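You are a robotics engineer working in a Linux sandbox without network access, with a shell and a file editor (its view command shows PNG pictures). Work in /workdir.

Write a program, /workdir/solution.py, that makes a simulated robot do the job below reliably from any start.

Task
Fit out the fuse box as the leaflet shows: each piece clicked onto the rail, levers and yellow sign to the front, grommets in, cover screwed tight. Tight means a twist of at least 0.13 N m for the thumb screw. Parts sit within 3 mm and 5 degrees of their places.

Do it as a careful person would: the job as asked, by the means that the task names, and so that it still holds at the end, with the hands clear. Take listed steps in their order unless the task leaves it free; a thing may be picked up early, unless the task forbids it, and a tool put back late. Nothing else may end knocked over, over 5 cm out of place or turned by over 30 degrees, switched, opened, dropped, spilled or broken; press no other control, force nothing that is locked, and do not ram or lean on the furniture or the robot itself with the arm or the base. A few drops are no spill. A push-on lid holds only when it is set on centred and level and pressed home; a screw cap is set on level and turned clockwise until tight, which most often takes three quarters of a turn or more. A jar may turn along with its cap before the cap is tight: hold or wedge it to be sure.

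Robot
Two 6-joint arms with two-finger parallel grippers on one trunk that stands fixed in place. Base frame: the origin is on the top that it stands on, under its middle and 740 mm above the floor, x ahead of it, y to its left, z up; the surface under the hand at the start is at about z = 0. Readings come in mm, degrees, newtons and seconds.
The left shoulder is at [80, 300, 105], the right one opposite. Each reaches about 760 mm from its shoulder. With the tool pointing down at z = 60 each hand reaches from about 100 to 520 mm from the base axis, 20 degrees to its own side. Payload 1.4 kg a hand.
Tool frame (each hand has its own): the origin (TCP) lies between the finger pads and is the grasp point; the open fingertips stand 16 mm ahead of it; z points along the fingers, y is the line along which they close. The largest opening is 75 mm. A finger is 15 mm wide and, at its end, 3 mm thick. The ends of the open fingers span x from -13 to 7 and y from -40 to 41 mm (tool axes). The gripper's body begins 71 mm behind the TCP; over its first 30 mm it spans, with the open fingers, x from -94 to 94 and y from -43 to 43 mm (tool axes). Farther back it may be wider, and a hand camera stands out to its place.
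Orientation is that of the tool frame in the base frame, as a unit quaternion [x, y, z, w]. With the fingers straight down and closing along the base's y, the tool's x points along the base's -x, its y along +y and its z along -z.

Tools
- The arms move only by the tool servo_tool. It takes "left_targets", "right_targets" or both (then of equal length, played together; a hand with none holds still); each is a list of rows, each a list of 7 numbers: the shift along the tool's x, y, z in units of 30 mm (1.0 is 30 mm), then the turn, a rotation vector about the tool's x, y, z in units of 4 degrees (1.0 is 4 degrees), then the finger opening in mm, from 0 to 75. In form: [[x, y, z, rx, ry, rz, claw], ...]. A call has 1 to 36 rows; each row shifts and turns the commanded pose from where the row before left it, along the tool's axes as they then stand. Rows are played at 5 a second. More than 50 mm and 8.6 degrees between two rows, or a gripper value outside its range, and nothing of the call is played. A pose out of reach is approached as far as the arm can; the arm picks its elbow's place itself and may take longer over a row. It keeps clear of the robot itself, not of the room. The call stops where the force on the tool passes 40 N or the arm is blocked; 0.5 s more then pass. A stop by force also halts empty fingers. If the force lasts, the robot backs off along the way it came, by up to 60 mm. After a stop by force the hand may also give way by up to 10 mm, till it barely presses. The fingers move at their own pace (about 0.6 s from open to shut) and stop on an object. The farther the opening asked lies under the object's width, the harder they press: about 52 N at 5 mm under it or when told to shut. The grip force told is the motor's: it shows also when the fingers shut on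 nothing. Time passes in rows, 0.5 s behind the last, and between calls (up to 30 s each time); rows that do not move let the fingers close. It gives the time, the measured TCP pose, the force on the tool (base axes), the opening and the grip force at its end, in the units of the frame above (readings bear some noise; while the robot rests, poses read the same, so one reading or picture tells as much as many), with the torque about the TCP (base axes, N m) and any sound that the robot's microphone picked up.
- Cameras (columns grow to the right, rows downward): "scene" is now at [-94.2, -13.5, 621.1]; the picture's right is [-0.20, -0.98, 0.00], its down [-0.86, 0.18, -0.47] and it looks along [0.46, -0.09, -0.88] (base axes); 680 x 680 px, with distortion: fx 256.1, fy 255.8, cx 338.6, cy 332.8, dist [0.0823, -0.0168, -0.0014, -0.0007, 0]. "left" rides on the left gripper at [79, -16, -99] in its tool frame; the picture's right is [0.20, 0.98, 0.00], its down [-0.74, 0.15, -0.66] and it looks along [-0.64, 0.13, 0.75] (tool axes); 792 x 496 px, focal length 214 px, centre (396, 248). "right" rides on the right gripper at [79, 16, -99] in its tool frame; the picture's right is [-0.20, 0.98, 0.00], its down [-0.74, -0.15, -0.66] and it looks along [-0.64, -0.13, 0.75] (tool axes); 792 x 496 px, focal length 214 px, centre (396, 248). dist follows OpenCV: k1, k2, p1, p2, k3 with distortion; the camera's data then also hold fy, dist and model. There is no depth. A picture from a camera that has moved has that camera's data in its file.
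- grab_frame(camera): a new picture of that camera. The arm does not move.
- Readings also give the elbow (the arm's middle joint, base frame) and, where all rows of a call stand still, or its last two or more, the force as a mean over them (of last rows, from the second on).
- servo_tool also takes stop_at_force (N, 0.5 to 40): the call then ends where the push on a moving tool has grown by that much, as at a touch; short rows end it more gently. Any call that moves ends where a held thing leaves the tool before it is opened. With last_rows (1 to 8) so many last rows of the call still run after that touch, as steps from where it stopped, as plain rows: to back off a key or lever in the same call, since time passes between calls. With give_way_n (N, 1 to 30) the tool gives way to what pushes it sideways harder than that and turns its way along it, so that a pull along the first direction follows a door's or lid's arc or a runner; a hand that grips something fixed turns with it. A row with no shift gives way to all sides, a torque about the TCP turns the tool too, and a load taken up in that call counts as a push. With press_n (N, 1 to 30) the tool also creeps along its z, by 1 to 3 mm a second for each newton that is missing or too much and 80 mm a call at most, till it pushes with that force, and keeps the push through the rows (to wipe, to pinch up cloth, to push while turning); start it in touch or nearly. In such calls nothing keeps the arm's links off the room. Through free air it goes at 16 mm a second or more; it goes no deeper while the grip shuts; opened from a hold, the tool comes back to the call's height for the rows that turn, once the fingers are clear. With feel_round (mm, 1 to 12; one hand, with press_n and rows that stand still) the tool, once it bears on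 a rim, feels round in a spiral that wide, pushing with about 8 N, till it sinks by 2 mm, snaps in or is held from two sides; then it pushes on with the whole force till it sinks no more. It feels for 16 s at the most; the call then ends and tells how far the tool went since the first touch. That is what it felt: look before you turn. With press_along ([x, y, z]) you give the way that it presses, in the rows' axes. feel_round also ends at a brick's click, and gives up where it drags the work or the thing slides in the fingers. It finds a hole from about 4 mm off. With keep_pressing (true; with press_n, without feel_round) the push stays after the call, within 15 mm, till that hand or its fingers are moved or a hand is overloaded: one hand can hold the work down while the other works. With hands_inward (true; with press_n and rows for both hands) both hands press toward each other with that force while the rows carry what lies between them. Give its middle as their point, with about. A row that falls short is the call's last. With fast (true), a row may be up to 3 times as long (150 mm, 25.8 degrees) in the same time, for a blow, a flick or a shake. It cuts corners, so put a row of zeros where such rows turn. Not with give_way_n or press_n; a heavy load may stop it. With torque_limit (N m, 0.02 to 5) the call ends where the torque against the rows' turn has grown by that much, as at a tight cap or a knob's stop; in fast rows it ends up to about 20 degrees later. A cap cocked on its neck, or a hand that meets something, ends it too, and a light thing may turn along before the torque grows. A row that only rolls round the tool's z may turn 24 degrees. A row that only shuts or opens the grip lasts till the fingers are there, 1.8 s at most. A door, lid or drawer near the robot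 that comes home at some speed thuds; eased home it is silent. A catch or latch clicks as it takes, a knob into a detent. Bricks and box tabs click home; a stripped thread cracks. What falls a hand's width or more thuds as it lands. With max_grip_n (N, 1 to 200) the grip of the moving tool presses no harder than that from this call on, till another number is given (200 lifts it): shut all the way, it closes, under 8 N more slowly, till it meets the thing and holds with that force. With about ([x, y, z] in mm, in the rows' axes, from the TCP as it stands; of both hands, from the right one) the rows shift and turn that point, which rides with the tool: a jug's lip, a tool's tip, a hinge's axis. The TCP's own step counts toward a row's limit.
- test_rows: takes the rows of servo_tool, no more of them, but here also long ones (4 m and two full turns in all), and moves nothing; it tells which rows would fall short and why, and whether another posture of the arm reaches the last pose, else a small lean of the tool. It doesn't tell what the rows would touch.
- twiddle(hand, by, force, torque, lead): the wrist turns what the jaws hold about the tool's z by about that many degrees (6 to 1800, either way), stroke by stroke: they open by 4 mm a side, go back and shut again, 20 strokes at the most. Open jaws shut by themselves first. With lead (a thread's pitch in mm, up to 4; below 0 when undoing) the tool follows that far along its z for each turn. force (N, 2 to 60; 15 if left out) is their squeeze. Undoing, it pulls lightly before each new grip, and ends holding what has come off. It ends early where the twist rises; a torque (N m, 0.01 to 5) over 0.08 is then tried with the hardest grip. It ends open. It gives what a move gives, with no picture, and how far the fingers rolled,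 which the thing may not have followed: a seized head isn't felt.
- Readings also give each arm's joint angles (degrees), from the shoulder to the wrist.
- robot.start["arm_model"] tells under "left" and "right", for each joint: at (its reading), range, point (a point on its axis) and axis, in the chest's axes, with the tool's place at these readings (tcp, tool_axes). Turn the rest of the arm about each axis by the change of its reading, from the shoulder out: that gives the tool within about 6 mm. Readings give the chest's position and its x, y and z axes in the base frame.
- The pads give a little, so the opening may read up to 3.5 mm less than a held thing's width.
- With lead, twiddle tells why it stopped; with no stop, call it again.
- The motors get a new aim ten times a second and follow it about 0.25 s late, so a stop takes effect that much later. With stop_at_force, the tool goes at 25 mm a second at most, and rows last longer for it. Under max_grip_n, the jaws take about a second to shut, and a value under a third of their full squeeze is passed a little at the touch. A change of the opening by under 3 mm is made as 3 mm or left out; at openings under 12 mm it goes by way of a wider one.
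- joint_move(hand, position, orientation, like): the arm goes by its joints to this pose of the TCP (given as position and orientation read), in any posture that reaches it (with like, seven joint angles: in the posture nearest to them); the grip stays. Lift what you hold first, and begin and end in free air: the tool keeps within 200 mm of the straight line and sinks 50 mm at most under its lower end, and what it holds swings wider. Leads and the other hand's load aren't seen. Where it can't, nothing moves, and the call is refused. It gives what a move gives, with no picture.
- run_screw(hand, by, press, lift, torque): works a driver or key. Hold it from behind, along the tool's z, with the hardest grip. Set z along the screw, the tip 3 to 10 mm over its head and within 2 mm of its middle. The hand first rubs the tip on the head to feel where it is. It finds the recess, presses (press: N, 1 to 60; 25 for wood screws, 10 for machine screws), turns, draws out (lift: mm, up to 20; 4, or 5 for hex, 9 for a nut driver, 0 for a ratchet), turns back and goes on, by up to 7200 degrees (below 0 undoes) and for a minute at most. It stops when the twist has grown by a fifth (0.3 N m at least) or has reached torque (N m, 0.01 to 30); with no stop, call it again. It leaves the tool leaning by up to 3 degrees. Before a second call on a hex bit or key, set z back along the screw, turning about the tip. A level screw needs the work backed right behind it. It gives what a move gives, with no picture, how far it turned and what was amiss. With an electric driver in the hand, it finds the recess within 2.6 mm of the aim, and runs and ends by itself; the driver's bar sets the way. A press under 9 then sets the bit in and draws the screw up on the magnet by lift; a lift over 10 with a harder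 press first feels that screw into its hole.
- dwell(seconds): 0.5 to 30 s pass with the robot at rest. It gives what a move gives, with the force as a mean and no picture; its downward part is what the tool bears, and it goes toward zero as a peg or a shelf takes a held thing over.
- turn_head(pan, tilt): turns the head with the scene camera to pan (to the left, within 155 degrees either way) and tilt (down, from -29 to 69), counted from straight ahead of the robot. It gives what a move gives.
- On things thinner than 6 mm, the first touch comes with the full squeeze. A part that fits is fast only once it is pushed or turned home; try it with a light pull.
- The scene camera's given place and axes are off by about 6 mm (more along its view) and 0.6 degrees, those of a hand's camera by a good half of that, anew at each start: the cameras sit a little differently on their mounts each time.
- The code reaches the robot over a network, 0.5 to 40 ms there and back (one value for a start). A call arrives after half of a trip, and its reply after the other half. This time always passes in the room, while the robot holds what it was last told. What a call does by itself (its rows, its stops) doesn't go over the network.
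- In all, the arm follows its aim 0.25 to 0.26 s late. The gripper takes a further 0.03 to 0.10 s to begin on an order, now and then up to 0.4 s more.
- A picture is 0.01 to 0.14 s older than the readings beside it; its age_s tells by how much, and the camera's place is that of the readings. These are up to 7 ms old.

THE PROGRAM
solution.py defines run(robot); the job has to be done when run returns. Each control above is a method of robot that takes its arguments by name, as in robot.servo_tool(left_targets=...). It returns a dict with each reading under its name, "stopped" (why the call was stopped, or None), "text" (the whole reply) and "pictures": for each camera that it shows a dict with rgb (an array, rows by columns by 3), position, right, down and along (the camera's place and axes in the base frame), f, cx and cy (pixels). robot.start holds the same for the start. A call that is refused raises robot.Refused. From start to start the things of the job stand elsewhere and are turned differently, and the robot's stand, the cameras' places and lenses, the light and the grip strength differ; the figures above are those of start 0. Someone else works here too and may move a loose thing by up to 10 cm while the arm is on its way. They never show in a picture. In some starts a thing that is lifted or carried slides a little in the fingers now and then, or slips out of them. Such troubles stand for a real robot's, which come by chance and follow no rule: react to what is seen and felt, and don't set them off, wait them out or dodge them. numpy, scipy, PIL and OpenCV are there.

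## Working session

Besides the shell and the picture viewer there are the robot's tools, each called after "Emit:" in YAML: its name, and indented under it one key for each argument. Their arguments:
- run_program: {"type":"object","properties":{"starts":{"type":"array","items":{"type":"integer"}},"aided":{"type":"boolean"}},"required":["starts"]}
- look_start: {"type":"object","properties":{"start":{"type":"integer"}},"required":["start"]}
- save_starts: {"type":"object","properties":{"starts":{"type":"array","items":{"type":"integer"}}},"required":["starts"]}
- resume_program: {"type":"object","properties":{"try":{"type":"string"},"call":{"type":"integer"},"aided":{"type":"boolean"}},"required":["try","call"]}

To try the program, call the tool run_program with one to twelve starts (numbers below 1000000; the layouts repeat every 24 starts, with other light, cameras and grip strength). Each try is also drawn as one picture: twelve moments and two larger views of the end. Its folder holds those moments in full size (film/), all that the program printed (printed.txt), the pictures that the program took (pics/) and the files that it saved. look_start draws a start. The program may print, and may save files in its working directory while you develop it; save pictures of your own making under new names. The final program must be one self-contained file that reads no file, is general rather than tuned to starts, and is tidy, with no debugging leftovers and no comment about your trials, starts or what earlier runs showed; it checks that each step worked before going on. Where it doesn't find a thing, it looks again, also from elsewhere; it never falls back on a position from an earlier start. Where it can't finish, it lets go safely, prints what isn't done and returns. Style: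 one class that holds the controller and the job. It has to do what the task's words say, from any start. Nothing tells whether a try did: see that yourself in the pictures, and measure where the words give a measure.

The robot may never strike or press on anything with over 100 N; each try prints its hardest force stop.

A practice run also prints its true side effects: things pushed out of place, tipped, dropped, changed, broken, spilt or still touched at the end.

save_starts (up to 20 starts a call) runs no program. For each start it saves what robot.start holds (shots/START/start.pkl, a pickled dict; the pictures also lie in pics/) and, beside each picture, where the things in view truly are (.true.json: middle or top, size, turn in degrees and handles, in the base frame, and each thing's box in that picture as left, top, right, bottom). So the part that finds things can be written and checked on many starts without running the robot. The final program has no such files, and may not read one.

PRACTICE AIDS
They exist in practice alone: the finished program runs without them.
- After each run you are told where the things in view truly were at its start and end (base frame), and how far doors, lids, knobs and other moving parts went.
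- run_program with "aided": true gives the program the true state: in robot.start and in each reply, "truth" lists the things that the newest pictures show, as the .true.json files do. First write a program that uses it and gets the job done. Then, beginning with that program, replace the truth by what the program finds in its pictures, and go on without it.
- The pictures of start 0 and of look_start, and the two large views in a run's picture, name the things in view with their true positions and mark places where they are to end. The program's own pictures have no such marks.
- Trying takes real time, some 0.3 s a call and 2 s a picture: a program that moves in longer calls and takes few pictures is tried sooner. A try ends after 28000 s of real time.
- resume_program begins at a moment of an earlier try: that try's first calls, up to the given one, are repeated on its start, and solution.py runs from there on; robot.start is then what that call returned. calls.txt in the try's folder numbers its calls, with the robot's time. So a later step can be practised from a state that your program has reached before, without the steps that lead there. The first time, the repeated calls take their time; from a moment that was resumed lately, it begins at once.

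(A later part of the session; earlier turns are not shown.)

```bash
cd /workdir && cat src/1_geometry.py src/2_shapes.py
```

```text
"""Fits out the fuse box: grommets, rail pieces, cover and thumb screws.

Things are known by their shapes and found by matching those shapes to the edges
in the cameras' pictures. The box serves as a target for calibrating the arms. A
planner chooses grasps, and sets a thing down on the bench for a new grasp where
no single grasp takes it to its place.

Lengths are in mm and angles in degrees; poses are 4 x 4 matrices. The box's frame
has x to the right, y to the back and z up, with its origin on the bench.
"""
import functools
import itertools
from types import SimpleNamespace as Record

import cv2
import numpy as np
from numpy.linalg import inv, norm
from scipy.optimize import least_squares
from scipy.sparse.csgraph import dijkstra
from scipy.spatial import ConvexHull, cKDTree
from scipy.spatial.transform import Rotation

X, Y, Z = 0, 1, 2


# ---------------------------------------------------------------- rigid motions

def shift(x=0.0, y=0.0, z=0.0):
    offset = np.stack(np.broadcast_arrays(x, y, z), -1)
    pose = np.zeros(offset.shape[:-1] + (4, 4)) + np.eye(4)
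    pose[..., :3, 3] = offset
    return pose


def turn(axis, angle):
    angle = np.radians(angle)
    i, j = (axis + 1) % 3, (axis + 2) % 3
    pose = np.zeros(np.shape(angle) + (4, 4)) + np.eye(4)
    pose[..., i, i] = pose[..., j, j] = np.cos(angle)
    pose[..., j, i], pose[..., i, j] = np.sin(angle), -np.sin(angle)
    return pose


def from_vector(vector):
    """The pose with this shift and rotation vector."""
    vector = np.asarray(vector, float)
    pose = shift(*vector.T[:3])
    pose[..., :3, :3] = Rotation.from_rotvec(np.radians(vector[..., 3:])).as_matrix()
    return pose


def to_vector(pose):
    rotation = np.degrees(Rotation.from_matrix(pose[..., :3, :3]).as_rotvec())
    return np.concatenate([pose[..., :3, 3], rotation], -1)


def carry(pose, points):
    """Points moved by a pose, or by each of many."""
    points = np.asarray(points)
    if points.ndim == 1:
        return pose[..., :3, :3] @ points + pose[..., :3, 3]
    return points @ np.swapaxes(pose[..., :3, :3], -1, -2) + pose[..., None, :3, 3]


def apart(a, b):
    """Distance and angle between poses."""
    step = to_vector(inv(a) @ b)
    return norm(step[..., :3], axis=-1), norm(step[..., 3:], axis=-1)


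def about(point, motion):
    return shift(*point) @ motion @ shift(*-np.asarray(point))


def grid(*ranges):
    return np.array(list(itertools.product(*ranges)), float)


def unit(vectors):
    return vectors / np.maximum(norm(vectors, axis=-1, keepdims=True), 1e-9)


def within(points, others, radius):
    """Which points lie near one of the others."""
    return cKDTree(others).query(points)[0] < radius if len(others) else np.zeros(len(points), bool)


def densest(points, radius, weights=None):
    """Marks the points in the fullest ball of this radius."""
    if not len(points):
        return np.zeros(0, bool)
    near = norm(points[::len(points) // 200 + 1, None] - points, axis=2) < radius
    return near[np.argmax(near.sum(1) if weights is None else near @ weights)]


def rectangle(points, votes, angle):
    """The rectangle round the origin, turned by an angle, that holds most votes."""
    steps = np.arange(-1500, 1501, 10)
    total = np.histogram2d(*carry(turn(Z, -angle), points)[:, :2].T, [steps] * 2, weights=votes)[0]
    total, zero = np.pad(total.cumsum(0).cumsum(1), (1, 0)), len(steps) // 2
    ends = [[zero - 10, zero + 10], [zero - 10, zero + 10]]
    for axis in (X, Y) * 3:
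        low, high = ends[1 - axis]
        strip = total.take(high, 1 - axis) - total.take(low, 1 - axis)
        ends[axis] = [zero - strip[zero::-1].argmin(), zero + strip[zero:].argmax()]
    (left, right), (front, back) = steps[ends]
    return Record(pose=turn(Z, angle), reach=np.array([right, back, -left, -front]), votes=np.ptp(strip[ends[Y]]))


# ---------------------------------------------------------------- the arms

SIDE = {'left': 1, 'right': -1}
BASE = {hand: np.array([60.0, 300.0 * side, 0.0]) for hand, side in SIDE.items()}
JOINTS = ((Z, (0, 0, 0), 0), (Y, (20, 0, 105), 0), (Y, (0, 0, 264), -90),
          (Y, (245, 0, 60), -90), (X, (0, 0, -74), 0), (Z, (0, 0, 0), 0))
FLANGE = shift(-44, 0, -166.3) @ turn(Y, 180)
LOWEST = np.array([-140, -75, 24, -88, -88, -118])
HIGHEST = np.array([140, 115, 172, 88, 88, 118])
MASSES = ((1, 1.2, (0, 0, 132)), (2, 1.0, (125, 0, 50)), (3, 0.45, (0, 0, -55)),
          (4, 0.4, (0, 0, -10)), (6, 0.7, (-40, 0, -95)))
SAG = np.array([0, 0.06, 0, 0.52, 1.1, 0])          # degrees per N m, unseen by the motors
STIFFNESS = np.array([1.5, 1.5, 1.5, 0.18, 0.18, 0.18])     # N m per degree


def links(hand, q):
    """The frames of the six joints and of the tool."""
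    q, frame, frames = np.asarray(q, float), shift(*BASE[hand]), []
    for k, (axis, place, rest) in enumerate(JOINTS):
        frame = frame @ shift(*place) @ turn(axis, q[..., k] + rest)
        frames.append(frame)
    return frames + [frame @ FLANGE]


def forward(hand, q):
    return links(hand, q)[-1]


def inverse(hand, pose):
    """Joint angles for tool poses, and the room left to the nearest joint limit."""
    wrist = pose @ inv(FLANGE)
    x, y, z = np.moveaxis(wrist[..., :3, 3] - BASE[hand], -1, 0)
    swing = np.arctan2(y, x)
    rest = turn(Z, -np.degrees(swing)) @ wrist
    pitch = np.arctan2(rest[..., 0, 2], rest[..., 2, 2])
    out, up = np.hypot(x, y) + 74 * np.sin(pitch) - 20, z + 74 * np.cos(pitch) - 105
    upper, fore = 264, np.hypot(245, 60)
    bend = np.arccos(np.clip((out ** 2 + up ** 2 - upper ** 2 - fore ** 2) / (2 * upper * fore), -1, 1))
    shoulder = np.arctan2(out, up) - np.arctan2(fore * np.sin(bend), upper + fore * np.cos(bend))
    elbow = bend + np.arctan2(60, 245)
    q = np.degrees(np.stack([swing, shoulder, elbow, pitch + np.pi - shoulder - elbow,
                             np.arcsin(np.clip(-rest[..., 1, 2], -1, 1)),
                             np.arctan2(rest[..., 1, 0], rest[..., 1, 1])], -1))
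    q = (q + 180) % 360 - 180
    return q, np.minimum(q - LOWEST, HIGHEST - q).min(-1)


def leg(start, goal):
    """Joint angles along a straight line in joint space."""
    return np.linspace(start, goal, int(abs(goal - start).max()) + 2)


def joint_torques(frames, point, force):
    return np.stack([(np.cross(point - frame[..., :3, 3], force) * frame[..., :3, axis]).sum(-1)
                     for frame, (axis, _, _) in zip(frames, JOINTS)], -1) / 1000


def sag(hand, q):
    frames = links(hand, q)
    return SAG * sum(joint_torques(frames, carry(frames[link], place), (0, 0, -9.81 * mass))
                     * (np.arange(6) <= link) for link, mass, place in MASSES)


# ---------------------------------------------------------------- shapes

WHITE, BENCH, DARK, BLACK = (.85, .85, .82), (.38, .38, .39), (.2, .2, .2), (.12, .12, .12)
METAL = (.7, .68, .64)
CAPS = {'red isolator': (.69, .29, .25), 'yellow trip switch': (.85, .74, .25),
        'orange cooker trip': (.81, .55, .3), 'purple ring trip': (.51, .37, .57),
        'blue heater trip': (.3, .42, .6), 'black shed trip': (.22, .21, .2),
        'green lighting trip': (.35, .56, .32), 'blanking piece': (.55, .55, .53)}
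WIDE = ('red isolator', 'yellow trip switch')
GROMMET, COVER, SCREW = 'cable grommet', 'cover', 'thumb screw'
BOX, LEAFLET, HOLDER, UNKNOWN = 'box', 'leaflet', 'screw holder', 'unknown'
RIM, RAIL_TOP, POST_X, NOTCH_X, WALL_Y = 70.2, 23.5, 132.0, 60.0, 73.5
PLATE, SHOULDER, NOSE, FOOT, NOTCH_Z = 4.0, 44.0, 62.0, 19.6, 43.0
SHANK, NECK, HEAD = 11.5, 19.0, 31.0
BOTH = (-1, 1)
STANDS = shift((-27, 27), 0, 3)     # of the screws in their holder


def disc(x, y, radius, heights, sides=16):
    angles = np.arange(sides) * 2 * np.pi / sides
    return np.array([(x + radius * np.cos(a), y + radius * np.sin(a), z) for a in angles for z in heights])


def decal(xs, ys, z):
    return grid(xs, ys, (z, z + .05))


def solid(parts, step=3.0):
    """A shape made of convex parts (corners, colour), with points all along its edges."""
    planes, starts, points, along = [], [], [], []
    for corners, _ in parts:
        hull = ConvexHull(corners)
        faces = hull.equations
        starts.append(sum(map(len, planes)))
        planes.append(faces[np.unique(faces.round(4) + 0.0, axis=0, return_index=True)[1]])
        for face, side in zip(*np.nonzero(hull.neighbors > np.arange(len(faces))[:, None])):
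            a, b = corners[np.delete(hull.simplices[face], side)]
            length = norm(b - a)
            if faces[face, :3] @ faces[hull.neighbors[face, side], :3] < .999 and length > .9:
                count = max(1, round(length / step))
                points.append(a + (b - a) * (np.arange(count)[:, None] + .5) / count)
                along += [(b - a) / length] * count
    points, corners = np.vstack(points), np.vstack([part[0] for part in parts])
    keep = np.unique((points * 2 + .123).round(), axis=0, return_index=True)[1]
    middle = (corners.min(0) + corners.max(0)) / 2
    return Record(parts=[part[0] for part in parts], colours=np.array([part[1] for part in parts]),
                  planes=np.vstack(planes), starts=np.array(starts), corners=corners, middle=middle,
                  radius=norm(corners - middle, axis=1).max(), points=points[keep],
                  along=np.array(along)[keep], shiny=np.array([part[1] is METAL for part in parts]))


def finger_parts(hand, width):
    parts = []
    for side, root, end, thick in ((-1, -53.5, -61.4, 24.2), (1, -49.2, -67.9, 22.7)):
        levels = ((14.8, -5.7, 0, 1.85), (-12.6, -28, .4, 6.8), (root, -60, 2.8, thick), (end, -60, 2.8, thick))
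        cuts = [grid((back, 7), SIDE[hand] * side * (width / 2 + np.array([inner, outer])), (z,))
                for z, back, inner, outer in levels]
        parts += [(np.vstack(pair), DARK) for pair in zip(cuts, cuts[1:])]
    return parts


def palm_parts(hand, width):
    return [(grid((-92, 9), SIDE[hand] * (width / 2 + np.array([-37, 20])), (-77, -62)), DARK),
            (grid((-90, 5), (-46, 46), (-100, -64)), DARK), (disc(-44, 0, 31, (-165, -90), 12), DARK)]


@functools.lru_cache(maxsize=64)
def gripper(hand, width):
    """The gripper's shape, with points that stand for it in checks of clearance."""
    parts = finger_parts(hand, width) + palm_parts(hand, width)
    camera = (carry(shift(82, -16 * SIDE[hand], -103) @ turn(Y, -41), grid((-16, 16), (-18, 18), (-22, 8))), DARK)
    stalk = (grid((-20, 70), (-22, 22), (-135, -105)), DARK)
    shape = solid(parts, 50)
    shape.skin = np.vstack([solid(parts[:6], 11).points, solid(parts[6:] + [camera, stalk], 22).points,
                            parts[0][0], parts[3][0], parts[7][0], camera[0]])
    return shape


@functools.lru_cache
def robot_shapes():
    """Generous shapes: the mast with the arms' feet, and the first four links of an arm with the hand."""
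    fixed = [np.vstack([disc(0, 0, 30, (0,), 8), disc(-170, 0, 34, (600,), 8)]), disc(0, 0, 58, (0, 25)),
             np.vstack([disc(0, 0, 55, (20,), 8), disc(-22, 0, 52, (110,), 8)])]
    fixed += [grid((x - 40, x + 40), (y - 104, y + 104), (0, 10)) for x, y, _ in BASE.values()]
    limbs = ([disc(5, 0, 46, (0, 135), 8)],
             [grid((-28, 28), (-32, 32), (-30, 230)), grid((-36, 36), (-38, 38), (215, 298))],
             [grid((-36, 80), (-40, 40), (-36, 88)), grid((60, 275), (-30, 30), (28, 90))],
             [grid((-34, 34), (-38, 38), (-100, 30))])
    hand = [grid((-92, 10), (-58, 58), (-100, -60)), disc(-44, 0, 33, (-170, -90), 8),
            np.vstack([grid((-60, 8), (-62, 62), (-60,)), grid((-7, 8), (-42, 42), (16,))]),
            grid((-20, 100), (-30, 30), (-135, -88))]
    return ([solid([(part, DARK)], 999) for part in fixed],
            *[solid([(part, DARK) for part in parts], 999) for parts in (*limbs, hand)])


def half_width(kind):
    return 17.7 if kind in WIDE else 8.7


def piece_parts(kind):
    """The first part is the coloured cap; the lever is towards -y."""
    half = half_width(kind)
    xs = (-half, half)
    parts = [(grid(xs, (-22.5, 22.5), (52, NOSE)), CAPS[kind]), (grid(xs, (-40.5, 40.5), (4, SHOULDER)), WHITE),
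             (grid(xs, (-22.5, 22.5), (SHOULDER - 1, 52)), WHITE)]
    for s in BOTH:
        foot = ((40.5, 0), (40.5, 5), (17.9, 5), (17.9, 1.5), (19.4, 0))
        parts.append((np.array([(x, s * y, z) for x in xs for y, z in foot]), WHITE))
    if kind != 'blanking piece':
        parts += [(grid((4.2 - half, half - 4.2), (-15.7, -9.2), (NOSE, 69.7)),
                   WHITE if kind == 'black shed trip' else BLACK),
                  (decal((2.8 - half, half - 2.8), (-17, 2), NOSE), BLACK)]
        parts += [(disc(x, 32 * s, 4.2, (SHOULDER, SHOULDER + .05), 10), DARK)
                  for s in BOTH for x in ((-9, 9) if kind in WIDE else (0,))]
    return parts


def box_parts():
    height = (12, RIM)
    parts = [(grid((-165, 165), (-85, 85), (0, 12.4)), (.36, .22, .15)),
             (grid((-149, 149), (-74, 74), (12, 15.2)), (.68, .68, .66)),
             (grid((-150, 150), (-75, -72), height), WHITE), (grid((-150, 150), (72, 75), (12, 46.2)), WHITE),
             (grid((-47.2, 47.2), (72, 75), (44, RIM)), WHITE),
             (grid((-109, 109), (-17.5, 17.5), (RAIL_TOP - 2, RAIL_TOP)), (.52, .49, .34))]
    for s in BOTH:
        parts += [(grid((150 * s, 147 * s), (-75, 75), height), WHITE),
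                  (grid((72.8 * s, 150 * s), (72, 75), (44, RIM)), WHITE),
                  (disc(POST_X * s, 0, 7.2, height), WHITE), (disc(POST_X * s, 0, 2.5, (RIM, RIM + .05), 10), BLACK),
                  (grid((100 * s, 106.5 * s), (-20, 20), (RAIL_TOP - 1, 35.2)), (.5, .5, .52))]
    return parts + [(decal((18 * k - 6, 18 * k + 6), (-2.5, 2.5), RAIL_TOP), (.36, .35, .31)) for k in range(-5, 6)]


def cover_parts():
    parts = [(decal((-125, -55), (-66, -38), PLATE), (.9, .8, .2))]
    for s in BOTH:
        for xs, ys in (((-150, 150), (23.5 * s, 75 * s)), ((100 * s, 150 * s), (-24, 24))):
            parts += [(grid(xs, ys, (0, PLATE - .1)), (.6, .6, .6)), (grid(xs, ys, (PLATE - .1, PLATE)), WHITE)]
        parts += [(grid((-34, 34), (46 * s, 58 * s), (PLATE, 20)), WHITE),
                  (disc(POST_X * s, 0, 3.2, (PLATE, PLATE + .05), 10), DARK)]
    return parts


def grommet_parts():
    """Two flanges with rounded corners and edges, and the groove between them."""
    def rim(radius, ys):
        return np.vstack([disc(x, z, radius, ys, 8) for x, z in grid((-13.8, 13.8), (3, 23.8))])[:, (X, Z, Y)]

    rubber = (.18, .18, .18)
    return ([(np.vstack([rim(3, (2.6 * s, 5.85 * s)), rim(2.3, (1.9 * s, 6.55 * s))]), rubber) for s in BOTH]
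            + [(grid((-12.5, 12.5), (-3, 3), (3, 26.2)), (.06, .06, .06)), (decal((-12.4, 12.4), (-2, 2), 26.2), rubber)])


def screw_parts():
    return [(disc(0, 0, 9.3, (NECK, HEAD), 40), METAL), (disc(0, 0, 6, (SHANK, NECK + 1), 24), METAL),
            (disc(0, 0, 2.0, (0, SHANK + 1), 14), METAL)]


def holder_parts():
    grey = (.31, .31, .32)
    return ([(grid((-40, 40), (-13, 13), (0, 14)), grey), (grid((-54, 54), (-8, 8), (0, 2)), grey)]
            + [(disc(48 * s, 0, 3.8, (2, 3), 12), (.65, .63, .6)) for s in BOTH]
            + [(disc(*stand[:2, 3], 3.0, (14, 14.05), 10), (.05, .05, .05)) for stand in STANDS])


@functools.lru_cache
def loaded_holder(screws):
    return solid(holder_parts() + [(carry(stand, corners), colour) for stand in STANDS[:screws]
                                   for corners, colour in screw_parts()], 2)


def leaflet_parts():
    """A board that leans back on a foot and a strut, cut into strips so that its heights follow the slope."""
    cuts = [grid((-210, 210), (140 * t - 96.5, 140 * t - 93), (265 * t,)) for t in np.linspace(0, 1, 17)]
    strut = np.array([(x, y, z) for x in (-130, 130) for y, z in ((0, 0), (88, 0), (0, 170))])
    return ([(np.vstack(pair), WHITE) for pair in zip(cuts, cuts[1:])]
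            + [(grid((-210, 210), (-94, 96.5), (0, 2.5)), WHITE), (strut, WHITE)])


# ---------------------------------------------------------------- grasps

TIP = np.array([0, 0, 15.0])
FINGER = np.array([(7, 16), (-7, 16), (-29, -12), (-61, -50), (7, -50)], float)     # tool x, z


def pinches(site, width, face, barred, leans, cost=0.0):
    """Grasps that close along the y axis of a site in a thing.

    For each lean from the site's -z, and for both ways round, the fingers are set so that
    they cover most of the face and stay out of what is barred. Both are rectangles
    (x, x, z, z) of the site.
    """
    inner = grid(np.arange(-30, 7, 1.5), np.arange(-10, 15.5, 1.5))
    inner = inner[inner[:, 0] > np.interp(inner[:, 1], FINGER[3:0:-1, 1], FINGER[3:0:-1, 0])]
    edge = np.vstack([np.linspace(a, b, 30) for a, b in zip(FINGER, np.roll(FINGER, -1, 0))])
    xs, zs = np.arange(face[0] - 20, face[1] + 20, .5), np.arange(face[2] - 20, face[3] + 20, .5)
    middle = np.reshape(face, (2, 2)).mean(1)

    def count(points, x0, x1, z0, z1):
        x, z = xs[:, None] + points[:, 0], zs[:, None] + points[:, 1]
        return ((x > x0) & (x < x1)).astype('f4') @ ((z > z0) & (z < z1)).astype('f4').T

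    grasps = []
    for lean, way in itertools.product(leans, (0, 180)):
        tool = turn(Y, 180 + lean) @ turn(Z, way)
        plane = tool[np.ix_((X, Z), (X, Z))].T
        area = count(inner @ plane, *face) * 1.5 ** 2
        blocked = sum(count(edge @ plane, *part) for part in barred) > 0
        pad = middle - np.array([-2, 5]) @ plane
        merit = np.where(blocked, -np.inf, area - 12 * np.hypot(xs[:, None] - pad[0], zs - pad[1]))
        i, k = np.unravel_index(merit.argmax(), merit.shape)
        if area[i, k] > 55:
            grasps.append(Record(pose=site @ shift(xs[i], 0, zs[k]) @ tool, width=width, lean=lean,
                                 cost=cost + 150 / area[i, k], seats=False))
    return grasps


FAR = 500
MIRROR = (np.eye(4), turn(Z, 180))


@functools.lru_cache
def piece_grasps(half):
    grasps = []
    for side in MIRROR:
        across_nose = pinches(side, 45, (-half, half, SHOULDER, NOSE),
                              [(-half - 2, half + 2, -FAR, SHOULDER + 2)] + [(half - 2, FAR, -FAR, NOSE + 3)],
                              (12, 0, -12, -24, -36, -44, -50, -56, -66, -78, -90, -105, -120, -130, -136))
        for grasp in across_nose:
            lever = abs((grasp.pose @ inv(FLANGE) - grasp.pose)[X, 3])
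            grasp.seats = side is MIRROR[0] and grasp.lean >= -24 and lever < 85
            grasp.cost += grasp.seats * lever / 40
        grasps += across_nose
        for end in BOTH:
            site = side @ shift(0, 0, SHOULDER / 2) @ turn(X, -90 * end)
            across_end = pinches(site, SHOULDER, (-half, half, 22.5, 40.5),
                                 [(-half - 2, half + 2, -FAR, 25), (half - 2.5, FAR, -FAR, FAR)],
                                 (-46, -54, -70, -90, -110, -126, -134), cost=1.0)
            grasps += across_end
    return grasps + pinches(turn(Z, 90), 2 * half, (-22.5, 22.5, 40, NOSE), [], (-50, -35, -18, 0, 18, 35, 50), cost=1.0)


def all_round(site, width, face, cost):
    """Grasps on a face from all sides, with the fingers kept short of its far edges."""
    x0, x1, z0, z1 = face
    grasps = []
    for lean in (quarter + more for quarter in range(-180, 180, 90) for more in (0, 22, 40, 50, 68)):
        x, _, z = turn(Y, 180 + lean)[:3, Z]
        beyond = (((x1 - 2, FAR, -FAR, FAR), x), ((-FAR, x0 + 2, -FAR, FAR), -x),
                  ((-FAR, FAR, z1 - 2, FAR), z), ((-FAR, FAR, -FAR, z0 + 2), -z))
        grasps += pinches(site, width, face, [part for part, towards in beyond if towards > .5], (lean,), cost)
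    return grasps


def seating(grasps, most):
    for grasp in grasps:
        grasp.seats = abs(grasp.lean) <= most
    return grasps


@functools.lru_cache
def model(kind):
    """Shape of a kind of thing, the poses that it rests in, and its grasps."""
    upright, grasps, lies = [np.eye(4)], [], [(np.eye(4), 180)]
    if kind in CAPS:
        shape, grasps = solid(piece_parts(kind), 2), piece_grasps(half_width(kind))
        rests = upright + [shift(z=half_width(kind)) @ turn(Y, 90 * s) @ shift(z=-31) for s in BOTH]
        lies = lies + [(rests[1], 360)]
    elif kind == GROMMET:
        shape, middle = solid(grommet_parts(), 1.5), shift(z=13.4)
        rests = upright + [shift(z=height) @ way @ inv(middle) for height, way in (
            (6.6, turn(X, 90)), (6.6, turn(X, -90)), (16.8, turn(Y, 90)), (16.8, turn(Y, -90)), (13.4, turn(X, 180)))]
        lies = lies + [(rests[1], 180), (rests[3], 180)]
        grasps = seating(pinches(np.eye(4), 13.5, (-17, 17, 8, 26.8), [(-FAR, FAR, -FAR, 9)],
                                 (-45, -35, -22, -10, 0, 10, 22, 35, 45)), 45)
        grasps += (all_round(middle, 13.5, (-17, 17, -13.4, 13.4), 2)
                   + all_round(middle @ turn(Z, 90), 34, (-6.8, 6.8, -13.4, 13.4), 1)
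                   + all_round(middle @ turn(X, 90), 26.8, (-17, 17, -6.8, 6.8), 1))
    elif kind == SCREW:
        shape, rests = solid(screw_parts(), 1.5), [shift(z=9.3) @ turn(Y, 90) @ shift(z=-22), shift(z=3)]
        head = (-7, 7, NECK, HEAD)
        grasps = seating(pinches(np.eye(4), 18.6, head, [(-FAR, FAR, -FAR, 15), (7, FAR, -FAR, NECK)], (0, -15, -30))
                         + pinches(np.eye(4), 18.6, head, [(-FAR, FAR, -FAR, 15), (7.5, FAR, -FAR, FAR)],
                                   (-45, -52, -60, -75, -90, -105, -120, -135)), 60)
        lies = [(rests[0], 360)]
        for grasp in grasps:
            grasp.cost += 3 * (grasp.lean != 0)
        grasps += pinches(shift(z=HEAD / 2) @ turn(X, 90), HEAD, (-7, 7, -7, 7), [(7, FAR, -FAR, FAR)],
                          (-50, -70, -90, -110, -130), cost=4)
    elif kind == COVER:
        shape, rests = solid(cover_parts(), 4), upright
        for y, x in itertools.product((-52, 52), (-14, 0, 14)):
            grasps += seating(pinches(shift(x, y), 12, (-18, 18, PLATE, 20), [(-FAR, FAR, -FAR, PLATE + 2.5)],
                                      (-30, -15, 0, 15, 30), cost=abs(x) / 14), 30)
    else:
        parts = {BOX: box_parts, HOLDER: holder_parts, LEAFLET: leaflet_parts}[kind]()
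        shape, rests = solid(parts, {BOX: 5, HOLDER: 2, LEAFLET: 12}[kind]), upright
    hull = solid([(part, WHITE) for part in shape.parts if np.ptp(part, axis=0).min() > 1], 14)
    return Record(shape=shape, rests=rests, lies=lies, grasps=grasps, skin=np.vstack([hull.points, hull.corners[::2]]))


def levelled(kind, pose):
    """The resting pose next to this one."""
    thing = model(kind)
    up = pose[2, :3]
    rest = max(thing.rests, key=lambda rest: rest[2, 2] * up[2] if kind == SCREW and abs(up[2]) > .7
               else -abs(rest[2, 2]) if kind == SCREW else rest[2, :3] @ up)
    axis = Z if abs(rest[2, 2]) < .5 else X
    heading = np.degrees(np.arctan2(pose[1, axis], pose[0, axis]) - np.arctan2(rest[1, axis], rest[0, axis]))
    level = turn(Z, heading) @ rest
    return shift(*(carry(pose, thing.shape.middle) - carry(level, thing.shape.middle))[:2]) @ level
```

```bash
cd /workdir && cat src/3_vision.py
```

```text
# ---------------------------------------------------------------- vision

LOOSELY = (8, 8, 1.5, .6, .6, 8)        # how far a thing may be from where it is expected: mm and degrees
ON_BENCH = (5, 5, 1.5, .6, .6, 4)
IN_HAND = (5, 5, .4, .3, .3, 3)
MIRRORED = ((-.7, -.1), (.33, .7))      # how steeply a mirrored ray rises, and the brightness that it meets


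def camera_pose(picture):
    pose = shift(*picture['position'])
    u, _, v = np.linalg.svd(np.stack([picture['right'], picture['down'], picture['along']], 1))
    pose[:3, :3] = u @ v
    return pose


def make_view(picture, pose):
    """A picture freed of distortion, with its camera."""
    focal = np.array([picture['f'], picture.get('fy', picture['f'])], float)
    centre = np.array([picture['cx'], picture['cy']]) - .5
    image = np.asarray(picture['rgb'], 'f4') / 255
    if np.any(picture.get('dist', 0)):
        matrix = np.array([[focal[0], 0, centre[0]], [0, focal[1], centre[1]], [0, 0, 1]])
        image = cv2.undistort(image, matrix, np.array(picture['dist'], float))
    valid = cv2.erode(image.any(2).astype('u1'), np.ones((11, 11), 'u1')) > 0
    return Record(image=image, valid=valid, pose=pose, focal=focal, centre=centre,
                  size=np.array(image.shape[1::-1]), own=[], slopes={})


def project(view, points):
    local = (points - view.pose[:3, 3]) @ view.pose[:3, :3]
    return local[..., :2] / np.maximum(local[..., 2:], 1e-3) * view.focal + view.centre


def rays(view, pixels):
    flat = (pixels - view.centre) / view.focal
    return unit(np.concatenate([flat, np.ones_like(flat[..., :1])], -1)) @ view.pose[:3, :3].T


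def sample(image, pixels):
    """Image values at an array (rows, columns, 2) of places."""
    return cv2.remap(image, pixels.astype('f4'), None, cv2.INTER_LINEAR)


def cast(bodies, origin, directions, margin=0.0):
    """What rays meet first among bodies (shape, pose), grown by a margin, and the bench."""
    count = len(directions)
    hit = Record(depth=np.minimum(origin[2] / np.maximum(-directions[:, 2], 1e-6), 5000),
                 colour=np.tile(BENCH, (count, 1)), normal=np.zeros((count, 3)),
                 body=np.full(count, -1), part=np.full(count, -1))
    for number, (shape, pose) in enumerate(bodies):
        start, local = carry(inv(pose), origin), directions @ pose[:3, :3]
        towards = shape.middle - start
        reach = local @ towards
        radius = shape.radius + 2 * margin
        near = np.nonzero((towards @ towards - reach ** 2 < radius ** 2) & (reach > -radius))[0]
        for k in np.array_split(near, len(near) // 4000 + 1) if len(near) else ():
            slope = (local[k] @ shape.planes[:, :3].T).astype('f4')
            slope[slope == 0] = 1e-9
            meets = -(shape.planes[:, :3] @ start + shape.planes[:, 3] - margin).astype('f4') / slope
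            entering = np.where(slope < 0, meets, -np.inf)
            enter = np.maximum.reduceat(entering, shape.starts, 1)
            leave = np.minimum.reduceat(np.where(slope > 0, meets, np.inf), shape.starts, 1)
            enter[(enter > leave) | (enter < 0)] = np.inf
            first = enter.min(1) < hit.depth[k]
            k, depth, part = k[first], enter[first].min(1), enter[first].argmin(1)
            normal = shape.planes[(entering[first] == depth[:, None]).argmax(1), :3] @ pose[:3, :3].T
            hit.depth[k], hit.body[k], hit.part[k], hit.normal[k] = depth, number, part, normal
            mirrored = directions[k] - 2 * normal * (directions[k] * normal).sum(1, keepdims=True)
            hit.colour[k] = np.where(shape.shiny[part, None], np.interp(mirrored[:, 2:], *MIRRORED),
                                     shape.colours[part] * (.72 + .28 * np.clip(normal[:, 2:], -.5, 1)))
    return hit


def outline(view, shape, pose, others, every=1):
    """The points of a shape's edges that should show, with the contrast across them.

    Off the bench there is no telling what a shiny part mirrors, and so which side of its edges is brighter.
    """
    eye = view.pose[:3, 3]
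    points = carry(pose, shape.points)
    pixels = project(view, points)
    k = np.nonzero((pixels > 3).all(1) & (pixels < view.size - 4).all(1)
                   & ((points - eye) @ view.pose[:3, 2] > 15))[0][::every]
    points, pixels, along = points[k], pixels[k], shape.along[k] @ pose[:3, :3].T
    sight = unit(points - eye)
    across = np.cross(sight, along)
    aside = unit(across) * .2 / view.focal[0]
    hit = cast([(shape, pose)] + others, eye, np.vstack([sight - aside, sight + aside]))
    own, contrast = (hit.body == 0).reshape(2, -1), hit.colour[len(k):] - hit.colour[:len(k)]
    shiny = (own & shape.shiny[hit.part * (hit.body == 0)].reshape(2, -1)).any(0)
    sharp = ((hit.normal[len(k):] * hit.normal[:len(k)]).sum(1) < .5) | ~own.all(0)
    contrast[shiny & ~sharp] = 0
    shiny &= sharp & ((pose[Z, 3] > 25) | (norm(contrast, axis=1) < .3))
    contrast[shiny] = .15
    shows = ((hit.depth.reshape(2, -1).max(0) > norm(points - eye, axis=1) - 1.5) & (norm(across, axis=1) > .25)
             & own.any(0) & (norm(contrast, axis=1) > .14))
    normals = unit(project(view, points + along * .1) - pixels)[:, ::-1] * (-1, 1)
    normals *= np.sign(((project(view, points + across * .1) - pixels) * normals).sum(1))[:, None]
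    return Record(points=shape.points[k][shows], pixels=pixels[shows], normals=normals[shows],
                  contrast=contrast[shows], shiny=shiny[shows])


def probe(view, edges, reach):
    """How far along its normal each edge lies in the picture, and how clear it is."""
    steps = np.arange(-reach - 1.5, reach + 1.51, .5)
    line = edges.pixels[:, None] + steps[:, None] * edges.normals[:, None]
    along = edges.normals[:, None, ::-1] * (-1, 1)
    profile = sum(cv2.remap(view.image, (line + a * along).astype('f4'), None, cv2.INTER_CUBIC,
                            borderMode=cv2.BORDER_REPLICATE) for a in (-1, 0, 1)) / 3
    profile = (profile * unit(edges.contrast)[:, None]).sum(2)
    slope = (profile[:, 4:] + profile[:, 3:-1] - profile[:, 1:-3] - profile[:, :-4]) / 2
    slope[edges.shiny] = abs(slope[edges.shiny])
    before, here, after, steps = slope[:, :-2], slope[:, 1:-1], slope[:, 2:], steps[3:-3]
    merit = np.minimum(here / norm(edges.contrast, axis=1)[:, None], .5) * np.exp(-.8 * (steps / reach) ** 2)
    merit[(here < before) | (here <= after)] = -1
    best = np.arange(len(merit)), merit.argmax(1)
    offset = steps[best[1]] + .25 * (before - after)[best] / np.minimum((before + after - 2 * here)[best], -1e-6)
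    clear = np.where(merit[best] > 0, np.clip((here[best] - .025) / .08, 0, 1), 0)
    return np.where(clear > 0, offset, 0), clear


def slopes(view, blur):
    """Gradients of the picture's log colours, scaled to the height of a step."""
    if blur not in view.slopes:
        smooth = cv2.GaussianBlur(np.log(view.image + .06), (0, 0), blur)
        view.slopes[blur] = [cv2.Sobel(smooth, -1, *way) * np.hypot(blur, 1) * .31 for way in ((1, 0), (0, 1))]
    return view.slopes[blur]


def sweep(view, shape, pose, others, axes, reach, coarse=2.0):
    """The shift within the xy plane of axes that lays the outline best on the picture's edges."""
    distance = max((carry(pose, shape.middle) - view.pose[:3, 3]) @ view.pose[:3, 2], 60)
    scale = view.focal[0] / distance
    step = max(coarse / scale, reach / 14)
    edges = outline(view, shape, pose, others, max(1, len(shape.points) // 330))
    if len(edges.points) < 8:
        return 0.0, pose
    span = np.arange(-(reach // step), reach // step + .5) * step
    offsets = grid(span, span) @ axes[:3, :2].T
    pixels = project(view, carry(pose, edges.points).astype('f4') + offsets[:, None].astype('f4'))
    by_x, by_y = ((sample(slope, pixels) * unit(edges.contrast).astype('f4')).sum(2) / 1.73
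                  for slope in slopes(view, min((1, 1.5, 2.2, 3.2, 4.5), key=lambda b: abs(b - .55 * step * scale))))
    nx, ny = edges.normals.T.astype('f4')
    rise = by_x * nx + by_y * ny
    match = np.clip((np.where(edges.shiny, abs(rise), rise) - .5 * abs(by_y * nx - by_x * ny)) / .3, -.3, 1)
    merit = match.sum(1) / (len(nx) + 6) * (1 - .1 * (offsets ** 2).sum(1) / max(reach, 1) ** 2)
    return merit.max(), shift(*offsets[merit.argmax()]) @ pose


def fit(view, shape, prior, others, spread, axes=np.eye(4), start=None, reaches=(5, 3, 2, 2)):
    """The pose that lays a shape's edges on the picture's.

    spread tells how far it may be from the prior, along and about the given axes. The
    result's support is the share of the edges that were found where they should be.
    """
    pivot = shift(*shape.middle)
    pivot[:3, :3] = prior[:3, :3].T @ axes[:3, :3]
    back, belief = inv(pivot), np.diag(np.asarray(spread, float) ** -2)
    pose = prior if start is None else start
    for reach in reaches:
        edges = outline(view, shape, pose, others)
        if len(edges.points) < 8:
            return Record(pose=pose, support=0.0, count=0, information=belief, pivot=pivot)
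        offset, clear = probe(view, edges, reach)
        goal = (edges.pixels * edges.normals).sum(1) + offset
        for _ in range(3):
            nudged = pose @ pivot @ from_vector(np.eye(7, 6, -1) * .02) @ back
            places = (project(view, carry(nudged, edges.points)) * edges.normals).sum(2)
            slope, miss = (places[1:] - places[0]) / .02, goal - places[0]
            weighted = slope * clear / (1 + (4 * miss / reach) ** 2) ** 2 / (reach / 2) ** 2
            information = weighted @ slope.T + belief
            pull = weighted @ miss - belief @ to_vector(back @ inv(prior) @ pose @ pivot)
            pose = pose @ pivot @ from_vector(np.linalg.solve(information, pull)) @ back
    found = clear * (abs(miss) < .8)
    return Record(pose=pose, support=found.mean(), count=found.sum(), information=information, pivot=pivot)


def track(view, shape, prior, others, spread, axes=np.eye(4)):
    """Like fit, but first searches as far as spread allows in the xy plane of the axes."""
    middle, frame = carry(prior, shape.middle), axes.copy()
    frame[:3, 3] = middle
    step = np.degrees(4 / shape.radius)
    count = min(int(2 * spread[5] / step), 6)
    trials = sorted((sweep(view, shape, frame @ turn(Z, k * step) @ inv(frame) @ prior, others, axes,
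                           2 * max(spread[:2])) for k in range(-count, count + 1)), key=lambda trial: -trial[0])
    starts = [prior] + [pose for _, pose in trials[:2]]
    if abs(unit(middle - view.pose[:3, 3]) @ axes[:3, Z]) < .75:
        starts.append(sweep(view, shape, prior, others, view.pose, 2 * max(spread[:2]))[1])
    return max((fit(view, shape, prior, others, spread, axes, start) for start in starts),
               key=lambda result: result.count * result.support)


def patch(view, shape, pose, border=0):
    """Pixels that cover a shape in the picture."""
    corners = project(view, carry(pose, shape.corners))
    low, high = np.clip([corners.min(0) - border, corners.max(0) + border], 0, view.size - 1)
    step = max(1.0, (high - low).max() / 110)
    return grid(np.arange(low[0], high[0] + .1, step), np.arange(low[1], high[1] + .1, step))


def log_colours(view, pixels):
    return np.log(sample(view.image, pixels[None])[0] + .03)


def difference(view, shape, first, second, others):
    """Evidence, from the colours alone, that a shape has the first pose rather than the second."""
    pixels = patch(view, shape, first)
    a, b = (cast([(shape, pose)] + others, view.pose[:3, 3], rays(view, pixels)) for pose in (first, second))
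    change = np.log(a.colour / b.colour)
    both = (norm(change, axis=1) > .5) & (a.body <= 0) & (b.body <= 0)
    if both.sum() < 6:
        return 0.0
    seen, change = log_colours(view, pixels[both]), change[both]
    change -= change.mean(0)
    return float(((seen - seen.mean(0)) * change).sum() / max((change ** 2).sum(), 1e-6) * np.sqrt(both.sum()))


def likeness(view, shape, pose, others):
    """The correlation of a shape's colours, and the bench's round it, with the picture."""
    pixels = patch(view, shape, pose, 5)
    hit = cast([(shape, pose)] + others, view.pose[:3, 3], rays(view, pixels))
    close = cast([(shape, pose)], view.pose[:3, 3], rays(view, pixels), 6).body == 0
    use = close & (hit.body <= 0)
    if (hit.body == 0).sum() < 20:
        return 0.0
    seen, drawn = (colours - colours.mean(0) for colours in (log_colours(view, pixels[use]), np.log(hit.colour[use])))
    return float((seen * drawn).sum() / max(norm(seen) * norm(drawn), 1e-6))


def cap_kind(view, kind, pose, others):
    """The piece, as wide as this kind, whose cap has the colour that the picture shows; None if it is hidden."""
    shape = model(kind).shape
    pixels = patch(view, shape, pose)
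    hit = cast([(shape, pose)] + others, view.pose[:3, 3], rays(view, pixels))
    kinds = [other for other in CAPS if half_width(other) == half_width(kind)]
    tints = np.log((np.array([CAPS[other] for other in kinds]) + .03) / (np.array(WHITE) + .03))
    strengths, costs = np.arange(.6, 1.6, .05)[:, None, None], []
    for face in abs(hit.normal @ pose[:3, :3]).T > .9:
        cap, body = (pixels[face & (hit.body == 0) & np.isin(hit.part, parts)] for parts in ((0,), (1, 2)))
        count = min(len(cap), len(body))
        if count >= 12:
            miss = np.median(log_colours(view, cap), 0) - np.median(log_colours(view, body), 0) - strengths * tints
            miss -= .7 * miss.mean(2, keepdims=True)
            costs.append(count * (norm(miss, axis=2) + .1 * np.maximum(.9 - strengths[..., 0], 0)).min(0))
    return kinds[np.argmin(sum(costs))] if costs else None


def search(view, shape, rest, places, yaws, reach, others):
    """The best fit of a shape that rests on the bench near one of some places.

    A small shape has few edges, so more starts are tried and its colours count too.
    """
    small, rest = shape.radius < 25, shift(*-carry(rest, shape.middle)[:2]) @ rest
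    trials = sorted((sweep(view, shape, shift(*place) @ turn(Z, yaw) @ rest, others, np.eye(4), reach, 1.3 if small else 2)
                     for place in places for yaw in yaws), key=lambda trial: -trial[0])
    fits = [fit(view, shape, pose, others, LOOSELY, reaches=(4 if small else 7, 4, 3, 2, 2))
            for _, pose in trials[:7 if small else 3]]
    return max(fits, key=lambda found: found.support + likeness(view, shape, found.pose, others) if small
               else found.count * found.support)


def glint(view, shape, pose, others, reach, turns):
    """The pose on the bench, near this one and turned by one of some angles, in which a shiny shape looks most like the picture."""
    middle = carry(pose, shape.middle)
    scale = view.focal[0] / max((middle - view.pose[:3, 3]) @ view.pose[:3, 2], 60)
    stretch = norm(project(view, middle) - view.centre) / view.focal[0]
    half, border = (int(length * scale * np.hypot(1, stretch)) + 2 for length in (shape.radius + 3, reach))
    steps = np.arange(-half - border, half + border + 1)
    pixels = project(view, middle) + grid(steps, steps)
    sight = rays(view, pixels)
    seen, free = log_colours(view, pixels).mean(1), cast(others, view.pose[:3, 3], sight, 1.5).body < 0
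    seen = np.clip(seen - np.median(seen[free] if free.any() else seen), -.15, .7) * free
    seen, sight, free = (array.reshape(len(steps), len(steps), -1) for array in (seen, sight, free))
    inner, trials = np.s_[border:-border, border:-border], []
    for turned in about(middle, turn(Z, turns)) @ pose:
        drawn = np.log(cast([(shape, turned)], view.pose[:3, 3], sight[inner].reshape(-1, 3)).colour.mean(1))
        drawn = cv2.GaussianBlur(drawn.reshape(2 * half + 1, -1), (0, 0), .8)
        _, alike, _, place = cv2.minMaxLoc(cv2.matchTemplate(seen.astype('f4'), drawn.astype('f4'), cv2.TM_CCOEFF_NORMED))
        found = on_level(view, project(view, middle[None]) + place[::-1] - border, middle[Z])[0]
        trials.append(Record(pose=shift(*found - middle) @ turned, alike=alike))
    return max(trials, key=lambda trial: trial.alike)


def in_sight(view, points, bodies, margin=0.0):
    """Which points are in the picture and not hidden by the bodies."""
    eye, pixels = view.pose[:3, 3], project(view, points)
    seen = (pixels > 4).all(1) & (pixels < view.size - 5).all(1) & ((points - eye) @ view.pose[:3, 2] > 15)
    if seen.any():
        seen[seen] = view.valid[tuple(pixels[seen].astype(int).T[::-1])]
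        seen[seen] = cast(bodies, eye, unit(points[seen] - eye), margin).depth > norm(points[seen] - eye, axis=1) - 1
    return seen


def colours_at(view, points):
    pixels = project(view, points).astype(int)
    return np.log(view.image[pixels[:, 1], pixels[:, 0]] + .02)


def on_level(view, pixels, height):
    """Where the rays through pixels come down to a height."""
    eye, directions = view.pose[:3, 3], rays(view, pixels)
    return eye + directions * ((eye[2] - height) / np.maximum(-directions[:, 2], 1e-3))[:, None]


def strays(view, bodies, margin):
    """The pixels beside sharp edges that belong to none of the bodies."""
    fine, coarse = (cv2.GaussianBlur(np.log(view.image + .06), (0, 0), blur) for blur in (.8, 1.8))
    pixels = 2.0 * np.argwhere(((((fine - coarse) ** 2).mean(2) > .05 ** 2) & view.valid)[::2, ::2])[:, ::-1]
    return pixels[cast(bodies, view.pose[:3, 3], rays(view, pixels), margin).body < 0]
```

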